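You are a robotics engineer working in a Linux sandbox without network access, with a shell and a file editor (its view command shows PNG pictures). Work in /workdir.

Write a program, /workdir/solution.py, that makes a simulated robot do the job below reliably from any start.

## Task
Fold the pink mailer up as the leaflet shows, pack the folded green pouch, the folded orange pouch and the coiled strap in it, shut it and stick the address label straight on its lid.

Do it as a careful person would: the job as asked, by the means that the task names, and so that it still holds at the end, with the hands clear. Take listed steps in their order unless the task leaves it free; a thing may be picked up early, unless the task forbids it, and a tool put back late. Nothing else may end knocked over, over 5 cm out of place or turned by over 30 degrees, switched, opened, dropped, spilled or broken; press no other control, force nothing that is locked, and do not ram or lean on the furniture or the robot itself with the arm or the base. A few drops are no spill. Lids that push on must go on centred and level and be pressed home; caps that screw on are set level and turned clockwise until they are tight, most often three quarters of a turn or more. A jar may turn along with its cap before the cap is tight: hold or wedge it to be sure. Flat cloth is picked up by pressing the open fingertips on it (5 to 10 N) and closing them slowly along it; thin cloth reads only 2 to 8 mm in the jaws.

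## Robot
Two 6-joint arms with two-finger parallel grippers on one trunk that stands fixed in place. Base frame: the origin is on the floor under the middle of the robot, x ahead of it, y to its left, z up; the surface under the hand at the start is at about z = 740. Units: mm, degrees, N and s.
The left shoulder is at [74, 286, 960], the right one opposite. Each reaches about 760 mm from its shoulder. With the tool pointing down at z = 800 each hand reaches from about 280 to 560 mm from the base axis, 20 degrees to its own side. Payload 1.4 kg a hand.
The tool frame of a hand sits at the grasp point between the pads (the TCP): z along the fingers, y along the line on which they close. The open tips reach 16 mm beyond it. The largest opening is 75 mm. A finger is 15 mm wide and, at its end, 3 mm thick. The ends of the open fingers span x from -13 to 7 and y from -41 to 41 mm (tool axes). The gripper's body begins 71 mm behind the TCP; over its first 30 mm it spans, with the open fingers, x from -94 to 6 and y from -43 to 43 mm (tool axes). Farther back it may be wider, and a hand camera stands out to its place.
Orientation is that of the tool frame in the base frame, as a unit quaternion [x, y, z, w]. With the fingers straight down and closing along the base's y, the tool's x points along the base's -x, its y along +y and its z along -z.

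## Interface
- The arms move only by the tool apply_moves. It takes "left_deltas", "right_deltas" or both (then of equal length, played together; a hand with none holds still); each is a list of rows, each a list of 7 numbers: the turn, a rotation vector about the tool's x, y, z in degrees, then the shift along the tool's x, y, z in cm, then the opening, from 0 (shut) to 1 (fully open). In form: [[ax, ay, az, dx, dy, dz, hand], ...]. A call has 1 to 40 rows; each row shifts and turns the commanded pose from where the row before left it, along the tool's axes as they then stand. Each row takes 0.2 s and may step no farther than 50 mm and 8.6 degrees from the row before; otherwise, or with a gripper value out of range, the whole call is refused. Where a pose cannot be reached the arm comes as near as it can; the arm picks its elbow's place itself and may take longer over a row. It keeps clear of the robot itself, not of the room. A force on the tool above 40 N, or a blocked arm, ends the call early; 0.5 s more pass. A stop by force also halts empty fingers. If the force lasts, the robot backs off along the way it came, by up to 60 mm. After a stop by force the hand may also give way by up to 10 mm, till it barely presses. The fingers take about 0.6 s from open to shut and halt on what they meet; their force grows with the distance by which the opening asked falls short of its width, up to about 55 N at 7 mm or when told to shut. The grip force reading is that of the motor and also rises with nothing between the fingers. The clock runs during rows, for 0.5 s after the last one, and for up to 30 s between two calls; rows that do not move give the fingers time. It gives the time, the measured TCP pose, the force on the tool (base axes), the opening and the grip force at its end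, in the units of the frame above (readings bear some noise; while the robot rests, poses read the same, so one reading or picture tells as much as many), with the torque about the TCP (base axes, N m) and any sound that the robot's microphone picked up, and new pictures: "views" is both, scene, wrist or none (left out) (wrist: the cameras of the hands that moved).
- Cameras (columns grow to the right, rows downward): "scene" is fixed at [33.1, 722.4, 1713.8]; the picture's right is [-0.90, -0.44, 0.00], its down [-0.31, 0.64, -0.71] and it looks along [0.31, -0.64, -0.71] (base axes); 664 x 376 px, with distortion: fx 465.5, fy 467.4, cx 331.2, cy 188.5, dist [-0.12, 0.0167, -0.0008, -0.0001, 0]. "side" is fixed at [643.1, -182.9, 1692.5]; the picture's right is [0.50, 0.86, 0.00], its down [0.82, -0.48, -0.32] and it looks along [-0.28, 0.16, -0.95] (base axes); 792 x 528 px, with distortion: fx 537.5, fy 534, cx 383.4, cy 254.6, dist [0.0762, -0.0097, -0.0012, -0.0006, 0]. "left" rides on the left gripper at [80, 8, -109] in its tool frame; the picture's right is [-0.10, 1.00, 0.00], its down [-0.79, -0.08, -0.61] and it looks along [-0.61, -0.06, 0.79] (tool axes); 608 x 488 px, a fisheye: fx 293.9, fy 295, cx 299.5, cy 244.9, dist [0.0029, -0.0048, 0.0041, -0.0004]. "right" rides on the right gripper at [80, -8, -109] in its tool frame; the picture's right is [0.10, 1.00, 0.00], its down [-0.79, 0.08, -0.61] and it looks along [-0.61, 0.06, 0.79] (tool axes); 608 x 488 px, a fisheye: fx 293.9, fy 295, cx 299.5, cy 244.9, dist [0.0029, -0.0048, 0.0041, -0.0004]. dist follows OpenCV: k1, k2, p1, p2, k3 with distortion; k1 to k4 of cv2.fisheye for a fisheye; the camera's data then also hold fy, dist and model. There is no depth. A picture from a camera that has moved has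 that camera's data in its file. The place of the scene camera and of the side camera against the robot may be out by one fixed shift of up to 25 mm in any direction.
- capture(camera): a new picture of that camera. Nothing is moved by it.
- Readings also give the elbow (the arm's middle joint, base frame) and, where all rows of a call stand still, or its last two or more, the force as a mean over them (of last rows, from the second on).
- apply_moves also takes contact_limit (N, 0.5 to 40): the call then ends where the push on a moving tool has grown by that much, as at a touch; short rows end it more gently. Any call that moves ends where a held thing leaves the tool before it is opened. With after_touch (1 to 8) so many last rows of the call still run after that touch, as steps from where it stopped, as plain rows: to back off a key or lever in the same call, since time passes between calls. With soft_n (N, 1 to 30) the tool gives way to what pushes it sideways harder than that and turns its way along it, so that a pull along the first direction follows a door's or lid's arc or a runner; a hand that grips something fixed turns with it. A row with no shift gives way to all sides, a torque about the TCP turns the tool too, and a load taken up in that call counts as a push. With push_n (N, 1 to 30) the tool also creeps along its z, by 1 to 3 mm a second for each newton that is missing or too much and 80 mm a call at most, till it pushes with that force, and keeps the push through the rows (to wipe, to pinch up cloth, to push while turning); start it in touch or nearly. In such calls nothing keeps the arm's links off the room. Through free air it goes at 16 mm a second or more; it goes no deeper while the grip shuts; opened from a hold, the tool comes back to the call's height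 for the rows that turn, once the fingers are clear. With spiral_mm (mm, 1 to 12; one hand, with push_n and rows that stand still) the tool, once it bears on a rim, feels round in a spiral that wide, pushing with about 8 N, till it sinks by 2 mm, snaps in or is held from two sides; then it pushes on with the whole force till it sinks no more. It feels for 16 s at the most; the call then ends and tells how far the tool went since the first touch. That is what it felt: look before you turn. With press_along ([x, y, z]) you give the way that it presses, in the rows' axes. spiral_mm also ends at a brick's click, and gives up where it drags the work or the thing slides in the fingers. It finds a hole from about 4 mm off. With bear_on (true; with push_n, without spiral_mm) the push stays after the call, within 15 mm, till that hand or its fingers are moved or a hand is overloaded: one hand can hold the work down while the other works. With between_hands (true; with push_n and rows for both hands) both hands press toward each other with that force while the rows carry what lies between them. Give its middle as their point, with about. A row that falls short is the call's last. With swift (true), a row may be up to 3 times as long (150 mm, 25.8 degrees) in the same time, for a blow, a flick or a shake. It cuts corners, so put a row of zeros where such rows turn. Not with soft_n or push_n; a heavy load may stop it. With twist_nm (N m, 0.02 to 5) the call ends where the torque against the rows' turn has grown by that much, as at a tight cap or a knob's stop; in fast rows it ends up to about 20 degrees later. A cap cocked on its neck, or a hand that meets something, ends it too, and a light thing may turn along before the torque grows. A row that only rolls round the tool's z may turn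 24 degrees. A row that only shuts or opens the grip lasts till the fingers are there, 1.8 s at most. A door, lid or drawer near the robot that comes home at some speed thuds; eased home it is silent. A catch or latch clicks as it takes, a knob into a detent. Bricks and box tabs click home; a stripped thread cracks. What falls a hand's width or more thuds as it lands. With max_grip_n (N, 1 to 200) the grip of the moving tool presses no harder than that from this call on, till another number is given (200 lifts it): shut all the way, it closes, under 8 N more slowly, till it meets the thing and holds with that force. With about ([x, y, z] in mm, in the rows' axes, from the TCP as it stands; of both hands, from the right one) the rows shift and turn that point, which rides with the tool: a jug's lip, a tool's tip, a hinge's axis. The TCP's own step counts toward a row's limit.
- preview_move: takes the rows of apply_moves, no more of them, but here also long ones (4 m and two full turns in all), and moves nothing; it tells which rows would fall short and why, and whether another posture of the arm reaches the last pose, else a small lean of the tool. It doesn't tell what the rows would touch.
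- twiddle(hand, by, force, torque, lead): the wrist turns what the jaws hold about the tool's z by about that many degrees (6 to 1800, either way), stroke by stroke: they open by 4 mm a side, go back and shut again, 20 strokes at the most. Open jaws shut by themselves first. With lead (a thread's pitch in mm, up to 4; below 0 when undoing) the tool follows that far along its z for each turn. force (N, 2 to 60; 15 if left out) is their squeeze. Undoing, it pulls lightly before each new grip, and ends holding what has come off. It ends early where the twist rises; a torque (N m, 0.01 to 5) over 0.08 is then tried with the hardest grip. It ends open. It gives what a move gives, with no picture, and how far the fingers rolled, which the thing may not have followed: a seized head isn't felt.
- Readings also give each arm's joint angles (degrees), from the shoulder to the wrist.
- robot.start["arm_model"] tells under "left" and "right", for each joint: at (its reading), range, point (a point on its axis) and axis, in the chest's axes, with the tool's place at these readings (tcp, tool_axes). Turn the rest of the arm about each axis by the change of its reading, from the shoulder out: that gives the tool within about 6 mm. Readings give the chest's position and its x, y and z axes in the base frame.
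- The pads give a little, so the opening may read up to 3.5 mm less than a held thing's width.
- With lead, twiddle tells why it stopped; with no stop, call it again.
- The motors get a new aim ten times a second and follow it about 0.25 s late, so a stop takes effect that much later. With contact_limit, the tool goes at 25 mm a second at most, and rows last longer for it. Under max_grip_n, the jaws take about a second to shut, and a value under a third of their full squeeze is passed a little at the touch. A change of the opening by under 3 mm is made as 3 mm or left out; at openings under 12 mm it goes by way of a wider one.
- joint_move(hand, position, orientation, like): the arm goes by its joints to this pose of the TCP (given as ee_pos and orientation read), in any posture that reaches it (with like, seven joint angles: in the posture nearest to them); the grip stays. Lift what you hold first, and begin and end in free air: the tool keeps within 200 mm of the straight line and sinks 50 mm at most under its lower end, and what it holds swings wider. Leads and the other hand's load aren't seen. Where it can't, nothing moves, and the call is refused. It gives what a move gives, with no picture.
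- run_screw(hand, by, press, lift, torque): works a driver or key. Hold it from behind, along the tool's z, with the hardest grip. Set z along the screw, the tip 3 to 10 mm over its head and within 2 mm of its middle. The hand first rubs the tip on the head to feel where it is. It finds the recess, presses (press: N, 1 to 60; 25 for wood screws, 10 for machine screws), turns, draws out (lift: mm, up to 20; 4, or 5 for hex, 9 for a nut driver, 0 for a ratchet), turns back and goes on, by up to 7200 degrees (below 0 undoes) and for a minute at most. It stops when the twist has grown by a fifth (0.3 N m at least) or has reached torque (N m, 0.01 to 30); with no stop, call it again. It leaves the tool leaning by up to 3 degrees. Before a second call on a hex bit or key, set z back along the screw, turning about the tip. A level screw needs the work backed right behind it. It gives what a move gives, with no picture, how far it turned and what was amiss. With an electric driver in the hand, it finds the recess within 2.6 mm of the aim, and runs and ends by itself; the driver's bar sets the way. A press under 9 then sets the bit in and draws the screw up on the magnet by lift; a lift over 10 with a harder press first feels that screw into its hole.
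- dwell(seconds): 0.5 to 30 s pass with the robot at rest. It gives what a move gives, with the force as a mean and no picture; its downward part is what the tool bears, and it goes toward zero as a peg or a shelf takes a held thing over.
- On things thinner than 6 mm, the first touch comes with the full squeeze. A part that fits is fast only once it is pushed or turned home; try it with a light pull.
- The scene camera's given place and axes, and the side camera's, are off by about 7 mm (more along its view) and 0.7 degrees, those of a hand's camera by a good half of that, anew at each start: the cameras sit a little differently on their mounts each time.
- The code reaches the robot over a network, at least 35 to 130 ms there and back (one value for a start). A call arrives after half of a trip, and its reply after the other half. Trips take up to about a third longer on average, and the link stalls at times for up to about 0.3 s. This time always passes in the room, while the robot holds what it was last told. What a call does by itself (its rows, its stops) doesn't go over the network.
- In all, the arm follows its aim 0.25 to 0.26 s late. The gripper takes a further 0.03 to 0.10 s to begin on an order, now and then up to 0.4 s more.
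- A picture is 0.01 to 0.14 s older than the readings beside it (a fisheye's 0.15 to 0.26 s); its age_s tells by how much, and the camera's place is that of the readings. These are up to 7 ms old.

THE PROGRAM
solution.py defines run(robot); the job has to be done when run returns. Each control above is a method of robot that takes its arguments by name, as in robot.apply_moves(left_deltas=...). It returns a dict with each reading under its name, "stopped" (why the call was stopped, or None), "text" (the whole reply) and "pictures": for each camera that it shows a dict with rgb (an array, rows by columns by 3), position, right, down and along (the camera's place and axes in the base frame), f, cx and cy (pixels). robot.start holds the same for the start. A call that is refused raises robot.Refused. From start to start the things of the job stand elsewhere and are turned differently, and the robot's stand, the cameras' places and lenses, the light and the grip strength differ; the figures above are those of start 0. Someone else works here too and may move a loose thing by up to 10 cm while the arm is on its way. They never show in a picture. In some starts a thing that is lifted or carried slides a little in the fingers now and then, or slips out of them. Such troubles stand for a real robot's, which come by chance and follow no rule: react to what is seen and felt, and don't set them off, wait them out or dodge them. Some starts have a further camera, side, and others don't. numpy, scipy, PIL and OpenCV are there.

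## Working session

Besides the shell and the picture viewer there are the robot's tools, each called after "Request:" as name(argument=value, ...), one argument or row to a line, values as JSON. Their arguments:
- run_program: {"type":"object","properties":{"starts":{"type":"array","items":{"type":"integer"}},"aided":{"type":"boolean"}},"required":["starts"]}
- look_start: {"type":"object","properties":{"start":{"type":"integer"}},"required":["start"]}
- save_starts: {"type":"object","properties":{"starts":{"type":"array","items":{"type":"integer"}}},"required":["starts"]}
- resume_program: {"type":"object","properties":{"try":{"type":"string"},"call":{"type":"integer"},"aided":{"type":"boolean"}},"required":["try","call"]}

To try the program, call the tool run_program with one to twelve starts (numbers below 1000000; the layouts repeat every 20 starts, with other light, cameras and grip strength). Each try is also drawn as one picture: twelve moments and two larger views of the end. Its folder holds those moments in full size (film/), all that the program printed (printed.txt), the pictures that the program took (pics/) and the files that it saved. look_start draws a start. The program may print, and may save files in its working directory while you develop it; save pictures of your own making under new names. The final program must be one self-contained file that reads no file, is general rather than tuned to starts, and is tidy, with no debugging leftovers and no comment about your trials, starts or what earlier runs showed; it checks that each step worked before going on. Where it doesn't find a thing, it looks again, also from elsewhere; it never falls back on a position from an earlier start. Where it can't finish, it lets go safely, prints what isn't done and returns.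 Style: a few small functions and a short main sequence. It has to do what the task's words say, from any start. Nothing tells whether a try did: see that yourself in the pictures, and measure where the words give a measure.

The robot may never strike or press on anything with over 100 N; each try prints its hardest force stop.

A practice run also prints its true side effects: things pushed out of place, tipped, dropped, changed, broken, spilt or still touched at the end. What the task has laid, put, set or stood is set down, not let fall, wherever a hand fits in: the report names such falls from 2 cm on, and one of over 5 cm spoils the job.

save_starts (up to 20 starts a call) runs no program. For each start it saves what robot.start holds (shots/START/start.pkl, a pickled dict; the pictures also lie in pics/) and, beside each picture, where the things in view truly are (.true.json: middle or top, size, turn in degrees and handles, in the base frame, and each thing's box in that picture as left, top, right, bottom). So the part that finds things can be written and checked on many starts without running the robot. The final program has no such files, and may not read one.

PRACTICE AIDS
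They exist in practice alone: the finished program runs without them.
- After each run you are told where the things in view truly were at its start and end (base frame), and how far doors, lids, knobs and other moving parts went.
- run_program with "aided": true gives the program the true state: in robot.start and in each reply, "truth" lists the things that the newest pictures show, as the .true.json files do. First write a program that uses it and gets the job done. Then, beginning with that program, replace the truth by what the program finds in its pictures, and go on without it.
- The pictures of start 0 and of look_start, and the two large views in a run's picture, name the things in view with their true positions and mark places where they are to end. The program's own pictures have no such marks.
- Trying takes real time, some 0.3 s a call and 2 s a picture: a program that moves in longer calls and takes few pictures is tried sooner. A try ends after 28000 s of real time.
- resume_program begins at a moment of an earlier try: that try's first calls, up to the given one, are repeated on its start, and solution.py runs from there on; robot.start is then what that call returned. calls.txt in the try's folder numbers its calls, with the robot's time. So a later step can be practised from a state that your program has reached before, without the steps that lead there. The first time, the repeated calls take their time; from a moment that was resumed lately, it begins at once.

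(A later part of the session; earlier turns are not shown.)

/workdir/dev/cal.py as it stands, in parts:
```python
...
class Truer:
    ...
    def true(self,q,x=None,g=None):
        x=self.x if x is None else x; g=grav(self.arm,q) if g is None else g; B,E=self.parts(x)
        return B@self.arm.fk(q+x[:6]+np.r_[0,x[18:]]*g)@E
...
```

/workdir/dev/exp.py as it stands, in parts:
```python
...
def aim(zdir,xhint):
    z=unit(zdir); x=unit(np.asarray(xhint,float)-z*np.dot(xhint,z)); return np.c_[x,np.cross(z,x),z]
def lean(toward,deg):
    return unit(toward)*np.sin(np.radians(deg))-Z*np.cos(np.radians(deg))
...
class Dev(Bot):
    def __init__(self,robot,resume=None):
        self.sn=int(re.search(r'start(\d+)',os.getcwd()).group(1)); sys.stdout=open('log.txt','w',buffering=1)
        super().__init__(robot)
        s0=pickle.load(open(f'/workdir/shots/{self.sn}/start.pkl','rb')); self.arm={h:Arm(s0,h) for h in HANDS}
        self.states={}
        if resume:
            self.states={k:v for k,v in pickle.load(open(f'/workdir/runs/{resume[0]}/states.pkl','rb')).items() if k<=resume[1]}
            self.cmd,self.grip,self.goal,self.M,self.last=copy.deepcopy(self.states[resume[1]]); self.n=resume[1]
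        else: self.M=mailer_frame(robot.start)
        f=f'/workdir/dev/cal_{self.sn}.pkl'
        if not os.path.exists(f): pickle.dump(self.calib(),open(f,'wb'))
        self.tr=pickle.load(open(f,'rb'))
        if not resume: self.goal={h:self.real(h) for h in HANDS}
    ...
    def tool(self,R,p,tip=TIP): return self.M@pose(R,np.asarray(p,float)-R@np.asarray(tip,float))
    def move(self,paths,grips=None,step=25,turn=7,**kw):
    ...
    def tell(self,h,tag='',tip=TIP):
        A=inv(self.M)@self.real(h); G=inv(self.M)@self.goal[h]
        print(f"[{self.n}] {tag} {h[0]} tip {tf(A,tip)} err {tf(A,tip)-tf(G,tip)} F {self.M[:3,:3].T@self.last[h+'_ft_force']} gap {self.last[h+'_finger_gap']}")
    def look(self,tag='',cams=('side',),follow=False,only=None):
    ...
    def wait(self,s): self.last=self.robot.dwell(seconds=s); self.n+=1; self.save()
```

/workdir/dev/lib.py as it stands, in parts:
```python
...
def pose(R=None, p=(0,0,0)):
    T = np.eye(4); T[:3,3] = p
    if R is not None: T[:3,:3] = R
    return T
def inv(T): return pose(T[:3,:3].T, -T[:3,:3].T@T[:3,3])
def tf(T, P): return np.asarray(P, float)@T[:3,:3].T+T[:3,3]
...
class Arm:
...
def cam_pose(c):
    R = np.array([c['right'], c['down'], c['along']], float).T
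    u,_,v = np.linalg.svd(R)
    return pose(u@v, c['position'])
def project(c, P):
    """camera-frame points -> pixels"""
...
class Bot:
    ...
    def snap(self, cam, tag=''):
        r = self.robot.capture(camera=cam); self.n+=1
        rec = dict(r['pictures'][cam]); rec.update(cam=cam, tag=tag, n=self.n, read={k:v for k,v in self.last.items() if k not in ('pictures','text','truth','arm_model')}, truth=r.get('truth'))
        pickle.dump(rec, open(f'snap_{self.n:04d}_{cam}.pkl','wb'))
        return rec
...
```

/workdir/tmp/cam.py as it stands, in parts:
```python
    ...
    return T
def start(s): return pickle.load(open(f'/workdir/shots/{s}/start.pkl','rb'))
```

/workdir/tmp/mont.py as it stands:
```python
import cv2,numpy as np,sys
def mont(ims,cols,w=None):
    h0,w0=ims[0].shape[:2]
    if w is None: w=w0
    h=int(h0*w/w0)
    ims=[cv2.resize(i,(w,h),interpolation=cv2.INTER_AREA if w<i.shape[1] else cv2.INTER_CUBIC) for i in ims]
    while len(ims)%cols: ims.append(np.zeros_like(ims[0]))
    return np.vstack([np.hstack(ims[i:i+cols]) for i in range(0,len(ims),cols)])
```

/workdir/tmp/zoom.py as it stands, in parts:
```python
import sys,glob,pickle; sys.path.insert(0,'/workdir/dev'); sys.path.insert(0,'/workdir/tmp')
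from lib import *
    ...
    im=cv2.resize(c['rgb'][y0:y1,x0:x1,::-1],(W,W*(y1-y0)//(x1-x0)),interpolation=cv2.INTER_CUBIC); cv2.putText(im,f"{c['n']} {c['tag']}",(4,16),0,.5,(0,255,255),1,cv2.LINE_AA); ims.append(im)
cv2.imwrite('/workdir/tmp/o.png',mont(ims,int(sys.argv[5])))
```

View /workdir/start0/pics/000_side.png

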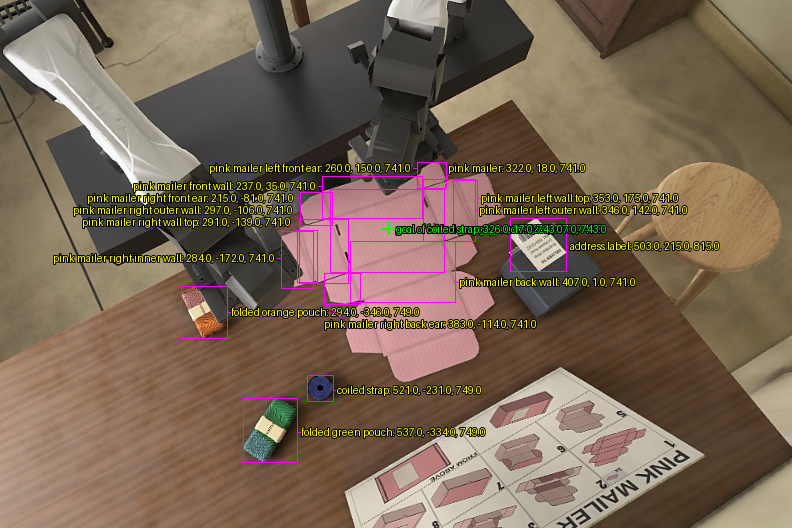

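View /workdir/start0/pics/000_scene.png

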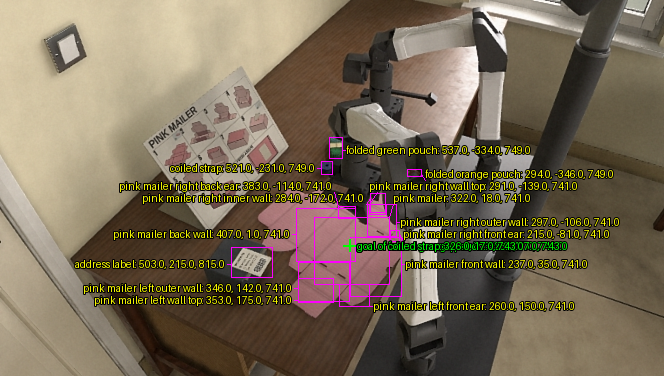

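```bash
cd /workdir; cat > tmp/lay.py <<'E'
import sys,pickle,json,glob; sys.path.insert(0,'/workdir/dev'); sys.path.insert(0,'/workdir/tmp')
from lib import *
from mont import mont
ims=[]
for s in range(20):
    st=pickle.load(open(f'shots/{s}/start.pkl','rb')); c=st['pictures']['side']
    xs=np.arange(900,0,-3.); ys=np.arange(600,-600,-3.)
    P=np.stack([*np.meshgrid(xs,ys,indexing='ij'),np.full((len(xs),len(ys)),740.)],-1)
    px=project(c,tf(inv(cam_pose(c)),P)).astype(np.float32)
    im=cv2.remap(c['rgb'][...,::-1].copy(),px[...,0],px[...,1],cv2.INTER_LINEAR)
    for x in(200,300,400,600): cv2.line(im,(0,(900-x)//3),(400,(900-x)//3),(0,255,255) if x==300 else (200,200,200),1)
    cv2.line(im,(200,0),(200,300),(200,200,200),1)
    cv2.putText(im,str(s),(4,16),0,.6,(0,255,0),2); ims.append(im)
cv2.imwrite('tmp/o.png',mont(ims,4))
E
python tmp/lay.py; ls shots/3 shots/3/pics; python -c "
import json;d=json.load(open('/workdir/shots/3/pics/000_side.true.json'));print(json.dumps(d)[:2500])"
```

```text
shots/3:
pics
start.pkl

shots/3/pics:
000_left.json
000_left.png
000_left.true.json
000_right.json
000_right.png
000_right.true.json
000_scene.json
000_scene.png
000_scene.true.json
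000_side.json
000_side.png
000_side.true.json
{"time_s": 0.0, "things": [{"name": "pink mailer", "centre": [331.0, 190.0, 741.0], "size": [191.0, 113.0, 3.0], "yaw": -98.0, "tilt": 0, "foot_top_z": [740.0, 743.0], "box": [375, 250, 441, 343]}, {"name": "folded green pouch", "centre": [597.0, -19.0, 749.0], "size": [96.0, 46.0, 18.0], "yaw": 33.0, "tilt": 0, "foot_top_z": [740.0, 758.0], "box": [265, 156, 316, 195]}, {"name": "pink mailer inside", "top": [335.0, 189.0, 743.0], "size": [147.0, 86.0], "yaw": -98.0}, {"name": "folded orange pouch", "centre": [414.0, -257.0, 749.0], "size": [96.0, 46.0, 18.0], "yaw": 73.0, "tilt": 0, "foot_top_z": [740.0, 758.0], "box": [373, 45, 402, 90]}, {"name": "coiled strap", "centre": [288.0, -168.0, 749.0], "size": [41.0, 39.0, 18.0], "yaw": -82.0, "tilt": 0, "foot_top_z": [740.0, 758.0], "box": [442, 105, 460, 128]}, {"name": "address label", "centre": [636.0, 461.0, 815.0], "size": [60.0, 80.0, 0.0], "yaw": -56.0, "tilt": 0, "foot_top_z": [815.0, 816.0], "box": [209, 394, 264, 446]}, {"name": "pink mailer right inner wall", "centre": [303.0, -2.0, 741.0], "handles": [[299.0, -24.0, 741.0]], "moves": "turns", "axis": [-0.99, 0.15, 0.0], "pivot": [307.0, 28.0, 741.0], "now": 0.0, "shut_open": [90.0, 0.0], "box": [407, 177, 464, 215]}, {"name": "pink mailer right wall top", "centre": [308.0, 31.0, 741.0], "moves": "turns", "axis": [-0.99, 0.15, 0.0], "pivot": [308.0, 34.0, 741.0], "now": 0.0, "shut_open": [90.0, 0.0], "box": [406, 204, 436, 214]}, {"name": "pink mailer right outer wall", "centre": [312.0, 64.0, 741.0], "moves": "turns", "axis": [-0.99, 0.15, 0.0], "pivot": [317.0, 95.0, 741.0], "now": -0.0, "shut_open": [90.0, 0.0], "box": [404, 207, 435, 222]}, {"name": "pink mailer right back ear", "centre": [399.0, 61.0, 741.0], "handles":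 [[392.0, 42.0, 741.0]], "moves": "turns", "axis": [-0.99, 0.15, 0.0], "pivot": [404.0, 85.0, 741.0], "now": 0.0, "shut_open": [90.0, 0.0], "box": [369, 208, 383, 232]}, {"name": "pink mailer front wall", "centre": [245.0, 202.0, 741.0], "moves": "turns", "axis": [0.15, 0.99, 0.0], "pivot": [275.0, 198.0, 741.0], "now": 0.0, "shut_open": [90.0, 0.0], "box": [433, 285, 477, 349]}, {"name": "pink mailer right front ear", "centre": [229.0, 86.0, 741.0], "handles": [[230.0, 66.0, 741.0]], "moves": "turns", "axis": [-0.99, 0.15, 0.0], "pivot": [231.0, 111.0, 741.0], "now": -0.0, "shut_open": [90.0, 0.0], "box": [464, 241, 472, 253]}, {"name": "pink mailer right lid wing", "centre": [487.0, 58.0, 741.0], "handles": [[495.0, 35.0, 741.
```

View /workdir/tmp/o.png

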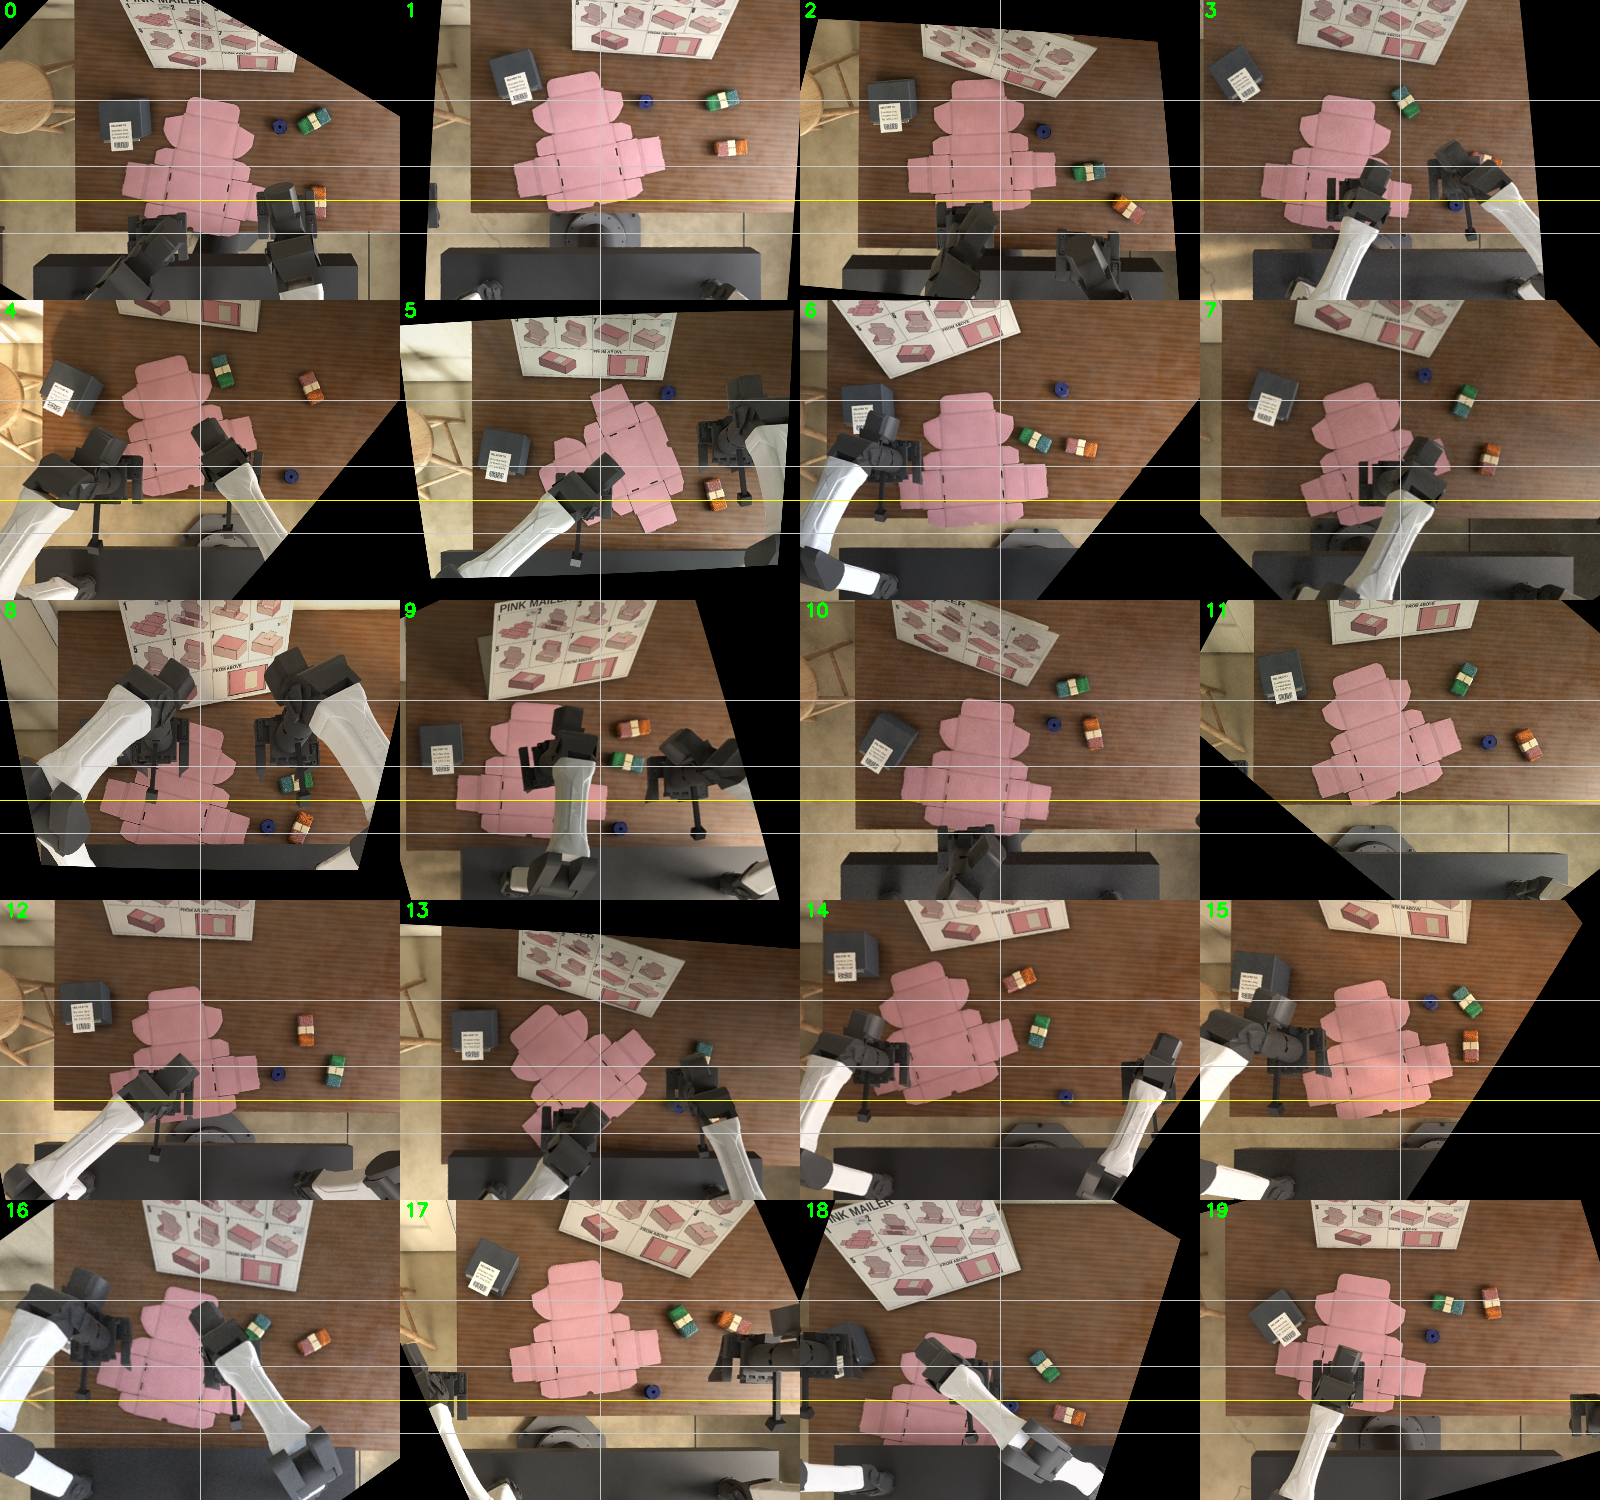

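```bash
cd /workdir
python - <<'E'
import sys,pickle; sys.path.insert(0,'dev')
from lib import *
s=pickle.load(open('shots/1/start.pkl','rb')); a=Arm(s,'right'); print(a.range.T); print(a.point); print(a.axis)
import json; print([t for t in json.load(open('shots/1/pics/000_side.true.json'))['things'] if t['name']=='pink mailer'])
E
cat > solution.py <<'E'
import sys; sys.path.insert(0,'/workdir/dev')
from exp import *
def run(robot):
    b=Dev(robot)
    RL=aim(lean([1,0,0],25),[0,-1,0]); 
    RR=aim(lean([0,1,0],10),[1,0,0])
    side=np.sign(RR[1,1]); tip=[0,-side*37.5,16]
    b.move({'left':b.tool(RL,[-50,-20,80]),'right':b.tool(RR,[55,-130,80],tip)},{'left':0,'right':1})
    b.move({'left':b.tool(RL,[-50,-20,10]),'right':b.tool(RR,[55,-130,10],tip)})
    b.move({'left':b.tool(RL,[-50,-20,-20]),'right':b.tool(RR,[55,-130,-3],tip)},step=5); b.tell('left'); b.tell('right','',tip)
    b.look('down',('side',))
    pre=32
    b.move({'right':b.tool(RR,[55,-117+pre,-3],tip)},step=4); b.tell('left'); b.tell('right','',tip); b.look('pre',('right',))
    for z in (5,10,15,20,25,30,36):
        b.move({'right':b.tool(RR,[55,-117+pre+60-np.sqrt(3600-(z-3)**2),z],tip)},step=1); b.tell('right','',tip); b.look(f'z{z}',('right',))
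    b.tell('left')
E
```

```text
[[-148.  -88.    2.  -88.    2. -118.]
 [ 173.  118.  175.   88.  178.  118.]]
[[  59.8 -300.1  918.9]
 [  74.7 -313.5  959.8]
 [  90.2 -327.4 1223. ]
 [ 276.8 -495.8 1244.2]
 [ 306.7 -522.7 1170.5]
 [ 277.3 -496.8 1134.9]]
[[ 0.   0.   1. ]
 [ 0.7  0.7  0. ]
 [ 0.7  0.7  0. ]
 [ 0.7  0.7  0. ]
 [-0.7  0.7 -0. ]
 [-0.  -0.  -1. ]]
[{'name': 'pink mailer', 'centre': [390.0, 30.0, 741.0], 'size': [191.0, 113.0, 3.0], 'yaw': -79.0, 'tilt': 0, 'foot_top_z': [740.0, 743.0], 'box': [382, 239, 458, 340]}]
```

Request:
run_program(
  starts=[1],
  aided=true,
)

```text
start 1: the program ran to its end; ended at 25 s after 20 calls; force stops 0; side effects: post box is still touched; picture: runs/012_start1/film.png
truly, at the start (base frame, mm): pink mailer middle [390.0, 30.0, 741.0], turned -79.0 degrees; folded green pouch middle [590.0, -368.0, 749.0], turned -75.0 degrees; pink mailer inside top [394.0, 31.0, 743.0], turned -79.0 degrees; folded orange pouch middle [447.0, -394.0, 749.0], turned 95.0 degrees; coiled strap middle [584.0, -140.0, 749.0], turned -96.0 degrees; address label middle [617.0, 230.0, 815.0], turned -74.0 degrees; pink mailer left inner wall middle [353.0, 220.0, 741.0], turned to 0.0 degrees (shut 90.0, open 0.0); pink mailer left wall top middle [359.0, 188.0, 741.0], turned to 0.0 degrees (shut 90.0, open 0.0); pink mailer left outer wall middle [366.0, 154.0, 741.0], turned to -0.0 degrees (shut 90.0, open 0.0); pink mailer left front ear middle [283.0, 129.0, 741.0], turned to -0.0 degrees (shut 90.0, open 0.0); pink mailer left back ear middle [452.0, 162.0, 741.0], turned to 0.0 degrees (shut 90.0, open 0.0); pink mailer left lid wing middle [539.0, 168.0, 741.0], turned to 0.0 degrees (shut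 90.0, open 0.0)
truly, at the end (base frame, mm): pink mailer middle [400.0, 25.0, 741.0], turned -76.0 degrees; folded green pouch middle [590.0, -368.0, 749.0], turned -75.0 degrees; pink mailer inside top [404.0, 26.0, 743.0], turned -76.0 degrees; folded orange pouch middle [447.0, -394.0, 749.0], turned 95.0 degrees; coiled strap middle [584.0, -140.0, 749.0], turned -96.0 degrees; address label middle [617.0, 230.0, 815.0], turned -74.0 degrees; pink mailer left outer wall middle [369.0, 147.0, 742.0], turned to 0.0 degrees (shut 90.0, open 0.0); pink mailer front wall middle [316.0, 4.0, 742.0], turned to 1.3 degrees (shut 90.0, open 0.0); pink mailer left front ear middle [288.0, 118.0, 742.0], turned to 0.0 degrees (shut 90.0, open 0.0); pink mailer right front ear middle [346.0, -110.0, 742.0], turned to 0.0 degrees (shut 90.0, open 0.0); pink mailer left wall top middle [360.0, 180.0, 742.0], turned to -0.0 degrees (shut 90.0, open 0.0); pink mailer right outer wall middle [431.0, -98.0, 742.0], turned to 0.0 degrees (shut 90.0, open 0.0); pink mailer left back ear middle [454.0, 160.0, 742.0], turned to 0.0 degrees (shut 90.0, open 0.0); pink mailer back wall middle [484.0, 46.0, 742.0], turned to 0.0 degrees (shut 90.0, open 0.0); pink mailer left inner wall middle [352.0, 213.0, 742.0], turned to -0.0 degrees (shut 90.0, open 0.0); pink mailer right wall top middle [439.0, -131.0, 742.0], turned to 0.0 degrees (shut 90.0, open 0.0)
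truly, parts that move: pink mailer left inner wall turns from 90 (shut) to 0 (open) degrees: 0 at the start, 0 to 0 on the way, -0 at the end; pink mailer left wall top turns from 90 (shut) to 0 (open) degrees: 0 at the start, 0 to 0 on the way, -0 at the end; pink mailer left outer wall turns from 90 (shut) to 0 (open) degrees: -0 at the start, -0 to -0 on the way, 0 at the end; pink mailer left front ear turns from 90 (shut) to 0 (open) degrees: -0 at the start, -0 to -0 on the way, 0 at the end; pink mailer left back ear turns from 90 (shut) to 0 (open) degrees: 0 at the start, 0 to 0 on the way, 0 at the end; pink mailer left lid wing turns from 90 (shut) to 0 (open) degrees: 0 at the start, 0 to 0 on the way, 0 at the end; pink mailer right front ear turns from 90 (shut) to 0 (open) degrees: -0 at the start, -0 to -0 on the way, 0 at the end; pink mailer front wall turns from 90 (shut) to 0 (open) degrees: 0 at the start, 0 to 2 on the way, 1.3 at the end
```

```bash
cd /workdir; cat $(ls -d runs/* | tail -1)/log.txt; python tmp/show.py last all 0-99 5 320
```

```text
[3]  l tip [-47.  -17.5   0.9] err [ 3.   2.5 20.9] F [-3.8  0.1 11.2] gap 0.0
[3]  r tip [  53.1 -128.8   -0.4] err [-1.9  1.2  2.6] F [ 0.1 -0.   1. ] gap 75.1
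[4] down t=7.7 moved [4.1 0.2] 0 z 741.0 tilt 0 | 
[5]  l tip [-45.  -14.8   0.9] err [ 5.   5.2 20.9] F [-3.2 -1.2  8.9] gap 0.0
[5]  r tip [  60.3 -108.    -1. ] err [  5.3 -23.    2. ] F [ 1.5 -4.7  3.6] gap 75.1
[6] pre t=10.8 moved [6.1 4.9] 2 z 741.0 tilt 0 | 
[7]  r tip [  61.9 -105.5    0.4] err [  6.9 -20.5  -4.6] F [ 0.4 -2.4 -1.1] gap 75.1
[8] z5 t=13.3 moved [6.4 6.9] 2 z 741.0 tilt 0 | 
[9]  r tip [  62.3 -104.3    2.7] err [  7.3 -19.7  -7.3] F [ 0.1 -1.6 -1.7] gap 75.1
[10] z10 t=15.2 moved [6.6 7.9] 3 z 741.0 tilt 0 | fwall=2
[11]  r tip [ 54.3 -87.9  11.9] err [-0.7 -4.1 -3.1] F [-0.8  0.2 -0.7] gap 75.1
[12] z15 t=17.0 moved [6.8 8.9] 3 z 741.0 tilt 0 | fwall=1
[13]  r tip [ 53.6 -85.9  17.5] err [-1.4 -3.4 -2.5] F [-2.2  2.9 -1.6] gap 75.1
[14] z20 t=18.9 moved [6.8 8.9] 3 z 741.0 tilt 0 | fwall=1
[15]  r tip [ 55.2 -83.7  21. ] err [ 0.2 -2.9 -4. ] F [-0.3 -0.  -0.6] gap 75.1
[16] z25 t=20.8 moved [6.8 8.9] 3 z 741.0 tilt 0 | fwall=1
[17]  r tip [ 54.7 -80.7  26.3] err [-0.3 -2.1 -3.7] F [-0.9  0.5 -0.4] gap 75.1
[18] z30 t=22.7 moved [6.8 8.9] 3 z 741.0 tilt 0 | fwall=1
[19]  r tip [ 54.1 -77.6  32.3] err [-0.9 -2.5 -3.7] F [ 1.2 -0.1 -1.1] gap 75.1
[20] z36 t=24.8 moved [6.8 8.9] 3 z 741.0 tilt 0 | fwall=1
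[20]  l tip [-43.7 -12.7   0.8] err [ 6.3  7.3 20.8] F [-4.7 -1.  10.4] gap 0.0
/workdir/runs/012_start1 9
```

View /workdir/tmp/o.png

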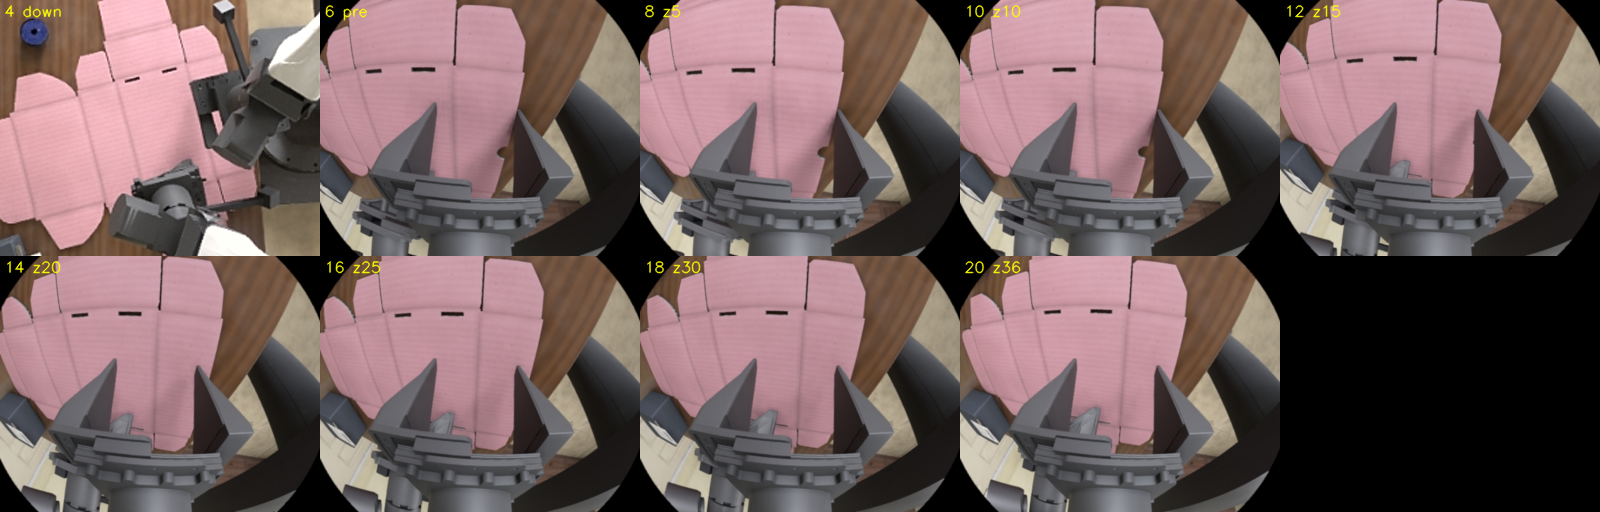

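```bash
cd /workdir
cat runs/010_start1/log.txt | grep -v "tip" | tail -22; cat runs/011_start1/log.txt | cut -c1-150; cat > solution.py <<'E'
import sys; sys.path.insert(0,'/workdir/dev')
from exp import *
def run(robot):
    b=Dev(robot,('010_start1',48))
    RR=aim(lean([-1,0,0],25),[0,-1,0]); tip=[0,0,16]
    def P(a,r,off=4): 
        a=np.radians(a); return b.tool(RR,[92.4+r*np.cos(a)+off*np.sin(a),-80,1.4+r*np.sin(a)-off*np.cos(a)],tip)
    b.move({'right':[b.tool(RR,[170,-80,60],tip)]},{'right':0}); b.move({'right':[b.tool(RR,[160,-80,20],tip)]})
    for w in (0,0,0,10,30,30):
        b.move({'right':[P(a,36) for a in np.arange(50,141,5)]},step=4); b.look(f'at',('right',))
        if w: b.wait(w); b.look(f'held{w}',('right',))
        b.move({'right':[P(a,40) for a in np.arange(140,49,-10)]}); b.look(f'back',('right',))
E
```

```text
[26] 45 t=20.6 moved [0. 0.] 0 z 742.0 tilt 0 | Rfear=9
[28] free t=21.6 moved [0. 0.] 0 z 742.0 tilt 0 | Rfear=9
[30] later t=27.3 moved [0. 0.] 0 z 742.0 tilt 0 | Rfear=9
[33] at60 t=33.0 moved [0. 0.] 0 z 742.0 tilt 0 | Rfear=44
[35] back t=34.5 moved [0. 0.] 0 z 742.0 tilt 0 | Rfear=19
[37] later t=38.1 moved [0. 0.] 0 z 742.0 tilt 0 | Rfear=19
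[39] later t=58.8 moved [0. 0.] 0 z 742.0 tilt 0 | Rfear=19
[42] at90 t=66.1 moved [0. 0.] 0 z 742.0 tilt 0 | Rfear=75
[44] back t=68.2 moved [0. 0.] 0 z 742.0 tilt 0 | Rfear=37
[46] later t=71.8 moved [0. 0.] 0 z 742.0 tilt 0 | Rfear=37
[48] later t=92.5 moved [0. 0.] 0 z 742.0 tilt 0 | Rfear=37
  .. ['right hand out of reach, approached as far as the arm can: row 35 (row 35: the arm would meet the other arm; short by 3.0 mm and 0.0 degrees)']
[51] at120 t=101.0 moved [0. 0.] 0 z 742.0 tilt 0 | Rfear=77
[53] back t=103.7 moved [0. 0.] 0 z 742.0 tilt 0 | Rfear=41
[55] later t=107.3 moved [0. 0.] 0 z 742.0 tilt 0 | Rfear=41
[57] later t=128.0 moved [0. 0.] 0 z 742.0 tilt 0 | Rfear=41
[61] at150 t=139.5 moved [0. 0.] 0 z 742.0 tilt 0 | Rfear=41
[63] back t=142.8 moved [0. 0.] 0 z 742.0 tilt 0 | Rfear=41
[65] later t=146.5 moved [0. 0.] 0 z 742.0 tilt 0 | Rfear=41
[67] later t=167.2 moved [0. 0.] 0 z 742.0 tilt 0 | Rfear=41
[51]  r tip [ 90.6 -80.9  34.6] err [ 6.8 -0.9 -2. ] F [ 1.4 -1.2  1.1] gap 0.0
[52] at110 t=100.0 moved [0. 0.] 0 z 742.0 tilt 0 | Rfear=94
[54] back t=102.1 moved [0. 0.] 0 z 742.0 tilt 0 | Rfear=56
[55]  r tip [ 77.8 -79.6  32.8] err [5.4 0.4 1.3] F [ 1.7 -0.8  1.4] gap 0.0
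[56] at130 t=106.2 moved [0. 0.] 0 z 742.0 tilt 0 | Rfear=114
[58] back t=108.7 moved [0. 0.] 0 z 742.0 tilt 0 | Rfear=58
[59]  r tip [ 65.9 -79.   25.6] err [2.7 1.  2.7] F [ 0.2 -0.6  0.4] gap 0.0
[60] at150 t=113.5 moved [0. 0.] 0 z 742.0 tilt 0 | Rfear=136
[62] back t=116.4 moved [0. 0.] 0 z 742.0 tilt 0 | Rfear=70
[63]  r tip [ 59.2 -79.1  14.6] err [1.6 0.9 3.1] F [ 1.2 -0.1  1.1] gap 0.0
[64] at170 t=122.1 moved [0. 0.] 0 z 742.0 tilt 0 | Rfear=156
[66] back t=125.4 moved [0. 0.] 0 z 742.0 tilt 0 | Rfear=82
[67]  r tip [ 56.4 -78.2   5.6] err [-0.2  1.8  9.7] F [ 1.6 -2.2  5.5] gap 0.0
[68] at195 t=132.1 moved [0. 0.] 0 z 742.0 tilt 0 | Rfear=172
[70] back t=135.8 moved [0. 0.] 0 z 742.0 tilt 0 | Rfear=94
[71]  r tip [ 57.  -77.7   5.8] err [0.4 2.3 9.8] F [ 1.5 -1.   5.4] gap 0.0
[72] at195 t=142.7 moved [0. 0.] 0 z 742.0 tilt 0 | Rfear=172
[74] back t=146.4 moved [0. 0.] 0 z 742.0 tilt 0 | Rfear=99
```

Request:
resume_program(
  try="010_start1",
  call=48,
  aided=true,
)

```text
start 1: the program ran to its end; ended at 212 s after 32 calls; force stops 0; side effects: post box front is still touched; picture: runs/013_start1/film.png
truly, at the start (base frame, mm): pink mailer middle [390.0, 30.0, 741.0], turned -79.0 degrees; folded green pouch middle [590.0, -368.0, 749.0], turned -75.0 degrees; pink mailer inside top [394.0, 31.0, 743.0], turned -79.0 degrees; folded orange pouch middle [447.0, -394.0, 749.0], turned 95.0 degrees; coiled strap middle [584.0, -140.0, 749.0], turned -96.0 degrees; address label middle [617.0, 230.0, 815.0], turned -74.0 degrees; pink mailer left inner wall middle [353.0, 220.0, 741.0], turned to 0.0 degrees (shut 90.0, open 0.0); pink mailer left wall top middle [359.0, 188.0, 741.0], turned to 0.0 degrees (shut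 90.0, open 0.0); pink mailer left outer wall middle [366.0, 154.0, 741.0], turned to -0.0 degrees (shut 90.0, open 0.0); pink mailer left front ear middle [283.0, 129.0, 741.0], turned to -0.0 degrees (shut 90.0, open 0.0); pink mailer left back ear middle [452.0, 162.0, 741.0], turned to 0.0 degrees (shut 90.0, open 0.0); pink mailer left lid wing middle [539.0, 168.0, 741.0], turned to 0.0 degrees (shut 90.0, open 0.0)
truly, at the end (base frame, mm): pink mailer middle [390.0, 30.0, 742.0], turned -79.0 degrees; folded green pouch middle [590.0, -368.0, 749.0], turned -75.0 degrees; pink mailer inside top [394.0, 31.0, 743.0], turned -79.0 degrees; folded orange pouch middle [447.0, -394.0, 749.0], turned 95.0 degrees; coiled strap middle [584.0, -140.0, 749.0], turned -96.0 degrees; address label middle [617.0, 230.0, 815.0], turned -74.0 degrees; pink mailer right front ear middle [324.0, -83.0, 766.0], turned to 75.7 degrees (shut 90.0, open 0.0); pink mailer left front ear middle [284.0, 129.0, 742.0], turned to 0.0 degrees (shut 90.0, open 0.0); pink mailer front wall middle [305.0, 13.0, 741.0], turned to -0.0 degrees (shut 90.0, open 0.0); pink mailer right outer wall middle [414.0, -94.0, 742.0], turned to -0.0 degrees (shut 90.0, open 0.0); pink mailer right wall top middle [420.0, -128.0, 742.0], turned to 0.0 degrees (shut 90.0, open 0.0); pink mailer left outer wall middle [366.0, 154.0, 742.0], turned to 0.0 degrees (shut 90.0, open 0.0); pink mailer right inner wall middle [426.0, -160.0, 742.0], turned to 0.0 degrees (shut 90.0, open 0.0); pink mailer left wall top middle [360.0, 187.0, 742.0], turned to -0.0 degrees (shut 90.0, open 0.0); pink mailer left inner wall middle [353.0, 220.0, 742.0], turned to -0.0 degrees (shut 90.0, open 0.0); pink mailer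 right back ear middle [496.0, -69.0, 742.0], turned to -0.0 degrees (shut 90.0, open 0.0)
truly, parts that move: pink mailer left inner wall turns from 90 (shut) to 0 (open) degrees: 0 at the start, 0 to 0 on the way, -0 at the end; pink mailer left wall top turns from 90 (shut) to 0 (open) degrees: 0 at the start, 0 to 0 on the way, -0 at the end; pink mailer left outer wall turns from 90 (shut) to 0 (open) degrees: -0 at the start, -0 to -0 on the way, 0 at the end; pink mailer left front ear turns from 90 (shut) to 0 (open) degrees: -0 at the start, -0 to -0 on the way, 0 at the end; pink mailer left back ear turns from 90 (shut) to 0 (open) degrees: 0 at the start, 0 to 0 on the way, 0 at the end; pink mailer left lid wing turns from 90 (shut) to 0 (open) degrees: 0 at the start, 0 to 0 on the way, 0 at the end; pink mailer right front ear turns from 90 (shut) to 0 (open) degrees: 36.9 at the start, 33.9 to 127.7 on the way, 75.7 at the end; pink mailer front wall turns from 90 (shut) to 0 (open) degrees: -0 at the start, -0 to -0 on the way, -0 at the end
```

```bash
cd /workdir; cat $(ls -d runs/* | tail -1)/log.txt
```

```text
[52] at t=101.2 moved [0. 0.] 0 z 742.0 tilt 0 | Rfear=123
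[54] back t=103.9 moved [0. 0.] 0 z 742.0 tilt 0 | Rfear=63
[56] at t=108.4 moved [0. 0.] 0 z 742.0 tilt 0 | Rfear=126
[58] back t=111.1 moved [0. 0.] 0 z 742.0 tilt 0 | Rfear=67
[60] at t=115.6 moved [0. 0.] 0 z 742.0 tilt 0 | Rfear=126
[62] back t=118.3 moved [0. 0.] 0 z 742.0 tilt 0 | Rfear=70
[64] at t=122.8 moved [0. 0.] 0 z 742.0 tilt 0 | Rfear=127
[66] held10 t=133.4 moved [0. 0.] 0 z 742.0 tilt 0 | Rfear=128
[68] back t=136.1 moved [0. 0.] 0 z 742.0 tilt 0 | Rfear=76
[70] at t=140.6 moved [0. 0.] 0 z 742.0 tilt 0 | Rfear=127
[72] held30 t=171.3 moved [0. 0.] 0 z 742.0 tilt 0 | Rfear=128
[74] back t=174.0 moved [0. 0.] 0 z 742.0 tilt 0 | Rfear=76
[76] at t=178.5 moved [0. 0.] 0 z 742.0 tilt 0 | Rfear=126
[78] held30 t=209.2 moved [0. 0.] 0 z 742.0 tilt 0 | Rfear=127
[80] back t=211.8 moved [0. 0.] 0 z 742.0 tilt 0 | Rfear=76
```

```bash
cd /workdir
cat > solution.py <<'E'
import sys; sys.path.insert(0,'/workdir/dev')
from exp import *
def run(robot):
    b=Dev(robot)
    R=aim(-Z,[0,-1,0]); g=[0,20,0]
    b.move({'left':b.tool(R,[0,20,60]),'right':pose(DOWN,[330,-330,900])},{'left':1,'right':1})
    b.move({'left':b.tool(R,[0,20,10])}); b.move({'left':b.tool(R,[0,20,-8])},step=5); b.tell('left')
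    b.M=pose(rot(Z,-90),[320,0,740])
    b.move({'left':b.tool(R,[0,20,-8])},step=6,turn=2); b.tell('left'); 
    b.move({'left':b.tool(R,[0,20,40])}); b.look('dragged',('side',),True)
    RL=aim(lean([1,0,0],25),[0,-1,0])
    RR=aim(lean([-1,0,0],12),[0,-1,0]); side=np.sign(RR[0,1]); tip=[0,side*37.5,16]
    b.move({'left':b.tool(RL,[-40,0,40]),'right':b.tool(RR,[150,175,60],tip)},{'left':0,'right':1})
    b.move({'left':b.tool(RL,[-40,0,8]),'right':b.tool(RR,[150,175,10],tip)})
    b.move({'left':b.tool(RL,[-40,0,-16]),'right':b.tool(RR,[150,175,-3],tip)},step=5); b.tell('left'); b.tell('right','',tip)
    b.look('down',('side',))
    pre=14
    b.move({'right':b.tool(RR,[136-pre,175,-3],tip)},step=4); b.tell('right','',tip); b.look('pre',('right',))
    for z in (10,20,35,50):
        b.move({'right':b.tool(RR,[136-pre-z*.05,175-z*z/240,z],tip)},step=1.5); b.tell('right','',tip); b.look(f'z{z}',('right',))
E
```

```text
(no output)
```

Request:
run_program(
  starts=[1],
  aided=true,
)

```text
start 1: the program ran to its end; ended at 11 s after 6 calls; force stops 0; side effects: none; picture: runs/014_start1/film.png
truly, at the start (base frame, mm): pink mailer middle [390.0, 30.0, 741.0], turned -79.0 degrees; folded green pouch middle [590.0, -368.0, 749.0], turned -75.0 degrees; pink mailer inside top [394.0, 31.0, 743.0], turned -79.0 degrees; folded orange pouch middle [447.0, -394.0, 749.0], turned 95.0 degrees; coiled strap middle [584.0, -140.0, 749.0], turned -96.0 degrees; address label middle [617.0, 230.0, 815.0], turned -74.0 degrees; pink mailer left inner wall middle [353.0, 220.0, 741.0], turned to 0.0 degrees (shut 90.0, open 0.0); pink mailer left wall top middle [359.0, 188.0, 741.0], turned to 0.0 degrees (shut 90.0, open 0.0); pink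 mailer left outer wall middle [366.0, 154.0, 741.0], turned to -0.0 degrees (shut 90.0, open 0.0); pink mailer left front ear middle [283.0, 129.0, 741.0], turned to -0.0 degrees (shut 90.0, open 0.0); pink mailer left back ear middle [452.0, 162.0, 741.0], turned to 0.0 degrees (shut 90.0, open 0.0); pink mailer left lid wing middle [539.0, 168.0, 741.0], turned to 0.0 degrees (shut 90.0, open 0.0)
truly, at the end (base frame, mm): pink mailer middle [354.0, 10.0, 742.0], turned -77.0 degrees; folded green pouch middle [590.0, -368.0, 749.0], turned -75.0 degrees; pink mailer inside top [358.0, 11.0, 743.0], turned -77.0 degrees; folded orange pouch middle [447.0, -394.0, 749.0], turned 95.0 degrees; coiled strap middle [584.0, -140.0, 749.0], turned -96.0 degrees; address label middle [617.0, 230.0, 815.0], turned -74.0 degrees; pink mailer front wall middle [269.0, -10.0, 742.0], turned to 0.0 degrees (shut 90.0, open 0.0); pink mailer back wall middle [439.0, 30.0, 742.0], turned to -0.0 degrees (shut 90.0, open 0.0); pink mailer right outer wall middle [383.0, -114.0, 742.0], turned to 0.0 degrees (shut 90.0, open 0.0); pink mailer left outer wall middle [325.0, 133.0, 742.0], turned to 0.0 degrees (shut 90.0, open 0.0); pink mailer right front ear middle [297.0, -124.0, 742.0], turned to 0.0 degrees (shut 90.0, open 0.0); pink mailer left front ear middle [243.0, 104.0, 742.0], turned to 0.0 degrees (shut 90.0, open 0.0); pink mailer right back ear middle [464.0, -85.0, 742.0], turned to 0.0 degrees (shut 90.0, open 0.0); pink mailer left back ear middle [410.0, 144.0, 742.0], turned to 0.0 degrees (shut 90.0, open 0.0); pink mailer right wall top middle [391.0, -146.0, 742.0], turned to 0.0 degrees (shut 90.0, open 0.0); pink mailer left wall top middle [317.0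, 166.0, 742.0], turned to -0.0 degrees (shut 90.0, open 0.0)
truly, parts that move: pink mailer left inner wall turns from 90 (shut) to 0 (open) degrees: 0 at the start, 0 to 0 on the way, 0 at the end; pink mailer left wall top turns from 90 (shut) to 0 (open) degrees: 0 at the start, 0 to 0 on the way, -0 at the end; pink mailer left outer wall turns from 90 (shut) to 0 (open) degrees: -0 at the start, -0 to -0 on the way, 0 at the end; pink mailer left front ear turns from 90 (shut) to 0 (open) degrees: -0 at the start, -0 to -0 on the way, 0 at the end; pink mailer left back ear turns from 90 (shut) to 0 (open) degrees: 0 at the start, 0 to 0 on the way, 0 at the end; pink mailer left lid wing turns from 90 (shut) to 0 (open) degrees: 0 at the start, 0 to 0 on the way, 0 at the end; pink mailer back wall turns from 90 (shut) to 0 (open) degrees: -0 at the start, -0 to -0 on the way, -0 at the end; pink mailer front wall turns from 90 (shut) to 0 (open) degrees: 0 at the start, 0 to 0 on the way, 0 at the end
```

```bash
cd /workdir; cat $(ls -d runs/* | tail -1)/log.txt; python tmp/show.py last all 0-99 4 320
```

```text
[3]  l tip [-0.1 21.6  2.1] err [-0.1  1.6 10.1] F [-0.8  0.1  3.6] gap 75.1
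[4]  l tip [-2.7 34.9  2.1] err [-2.7 14.9 10.1] F [-0.1  1.7  3.4] gap 75.1
[6] dragged t=11.0 moved [-10.  34.] 13 z 742.0 tilt 0 | 
  ?? margin right -99 [20.2 77.5 13.2 84.6 81.1 10.6]
/workdir/runs/014_start1 1
```

```bash
cd /workdir
cat > solution.py <<'E'
import sys; sys.path.insert(0,'/workdir/dev')
from exp import *
def run(robot):
    b=Dev(robot)
    S={'left':-1,'right':1}
    R={h:aim(lean([-s,.5,0],15),[0,-1,0]) for h,s in S.items()}
    def both(u,v,z,**k): b.move({h:b.tool(R[h],[s*u,v,z]) for h,s in S.items()},{'left':0,'right':0},**k)
    both(160,80,60); both(160,80,10); both(160,80,-4,step=5); both(137,70,-4,step=5); b.tell('left'); b.tell('right'); b.look('sq',('side',))
    b.M=pose(rot(Z,-90),[315,0,740]); both(137,70,-4,step=8,turn=2); b.tell('left'); b.tell('right')
    both(160,85,-2); both(160,85,50)
    b.look('dragged',('side',),True)
    RL=aim(lean([1,0,0],25),[0,-1,0])
    RR=aim(lean([-1,.3,0],22),[0,-1,0]); tip=[0,2.8*np.sign(-RR[0,1]),16]
    b.move({'left':b.tool(RL,[-40,0,40]),'right':b.tool(RR,[150,172,60],tip)})
    b.move({'left':b.tool(RL,[-40,0,8]),'right':b.tool(RR,[150,172,10],tip)})
    b.move({'left':b.tool(RL,[-40,0,-16]),'right':b.tool(RR,[150,172,-3],tip)},step=5); b.tell('left'); b.tell('right','',tip)
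    b.look('down',('side',))
    pre=14
    b.move({'right':b.tool(RR,[136-pre,172,-3],tip)},step=4); b.tell('right','',tip); b.look('pre',('right',))
    for z in (10,20,35,50,70,90):
        b.move({'right':b.tool(RR,[136-pre-z*.1,172-z*z/240,z],tip)},step=1.5); b.tell('right','',tip); b.look(f'z{z}',('right',))
E
```

```text
(no output)
```

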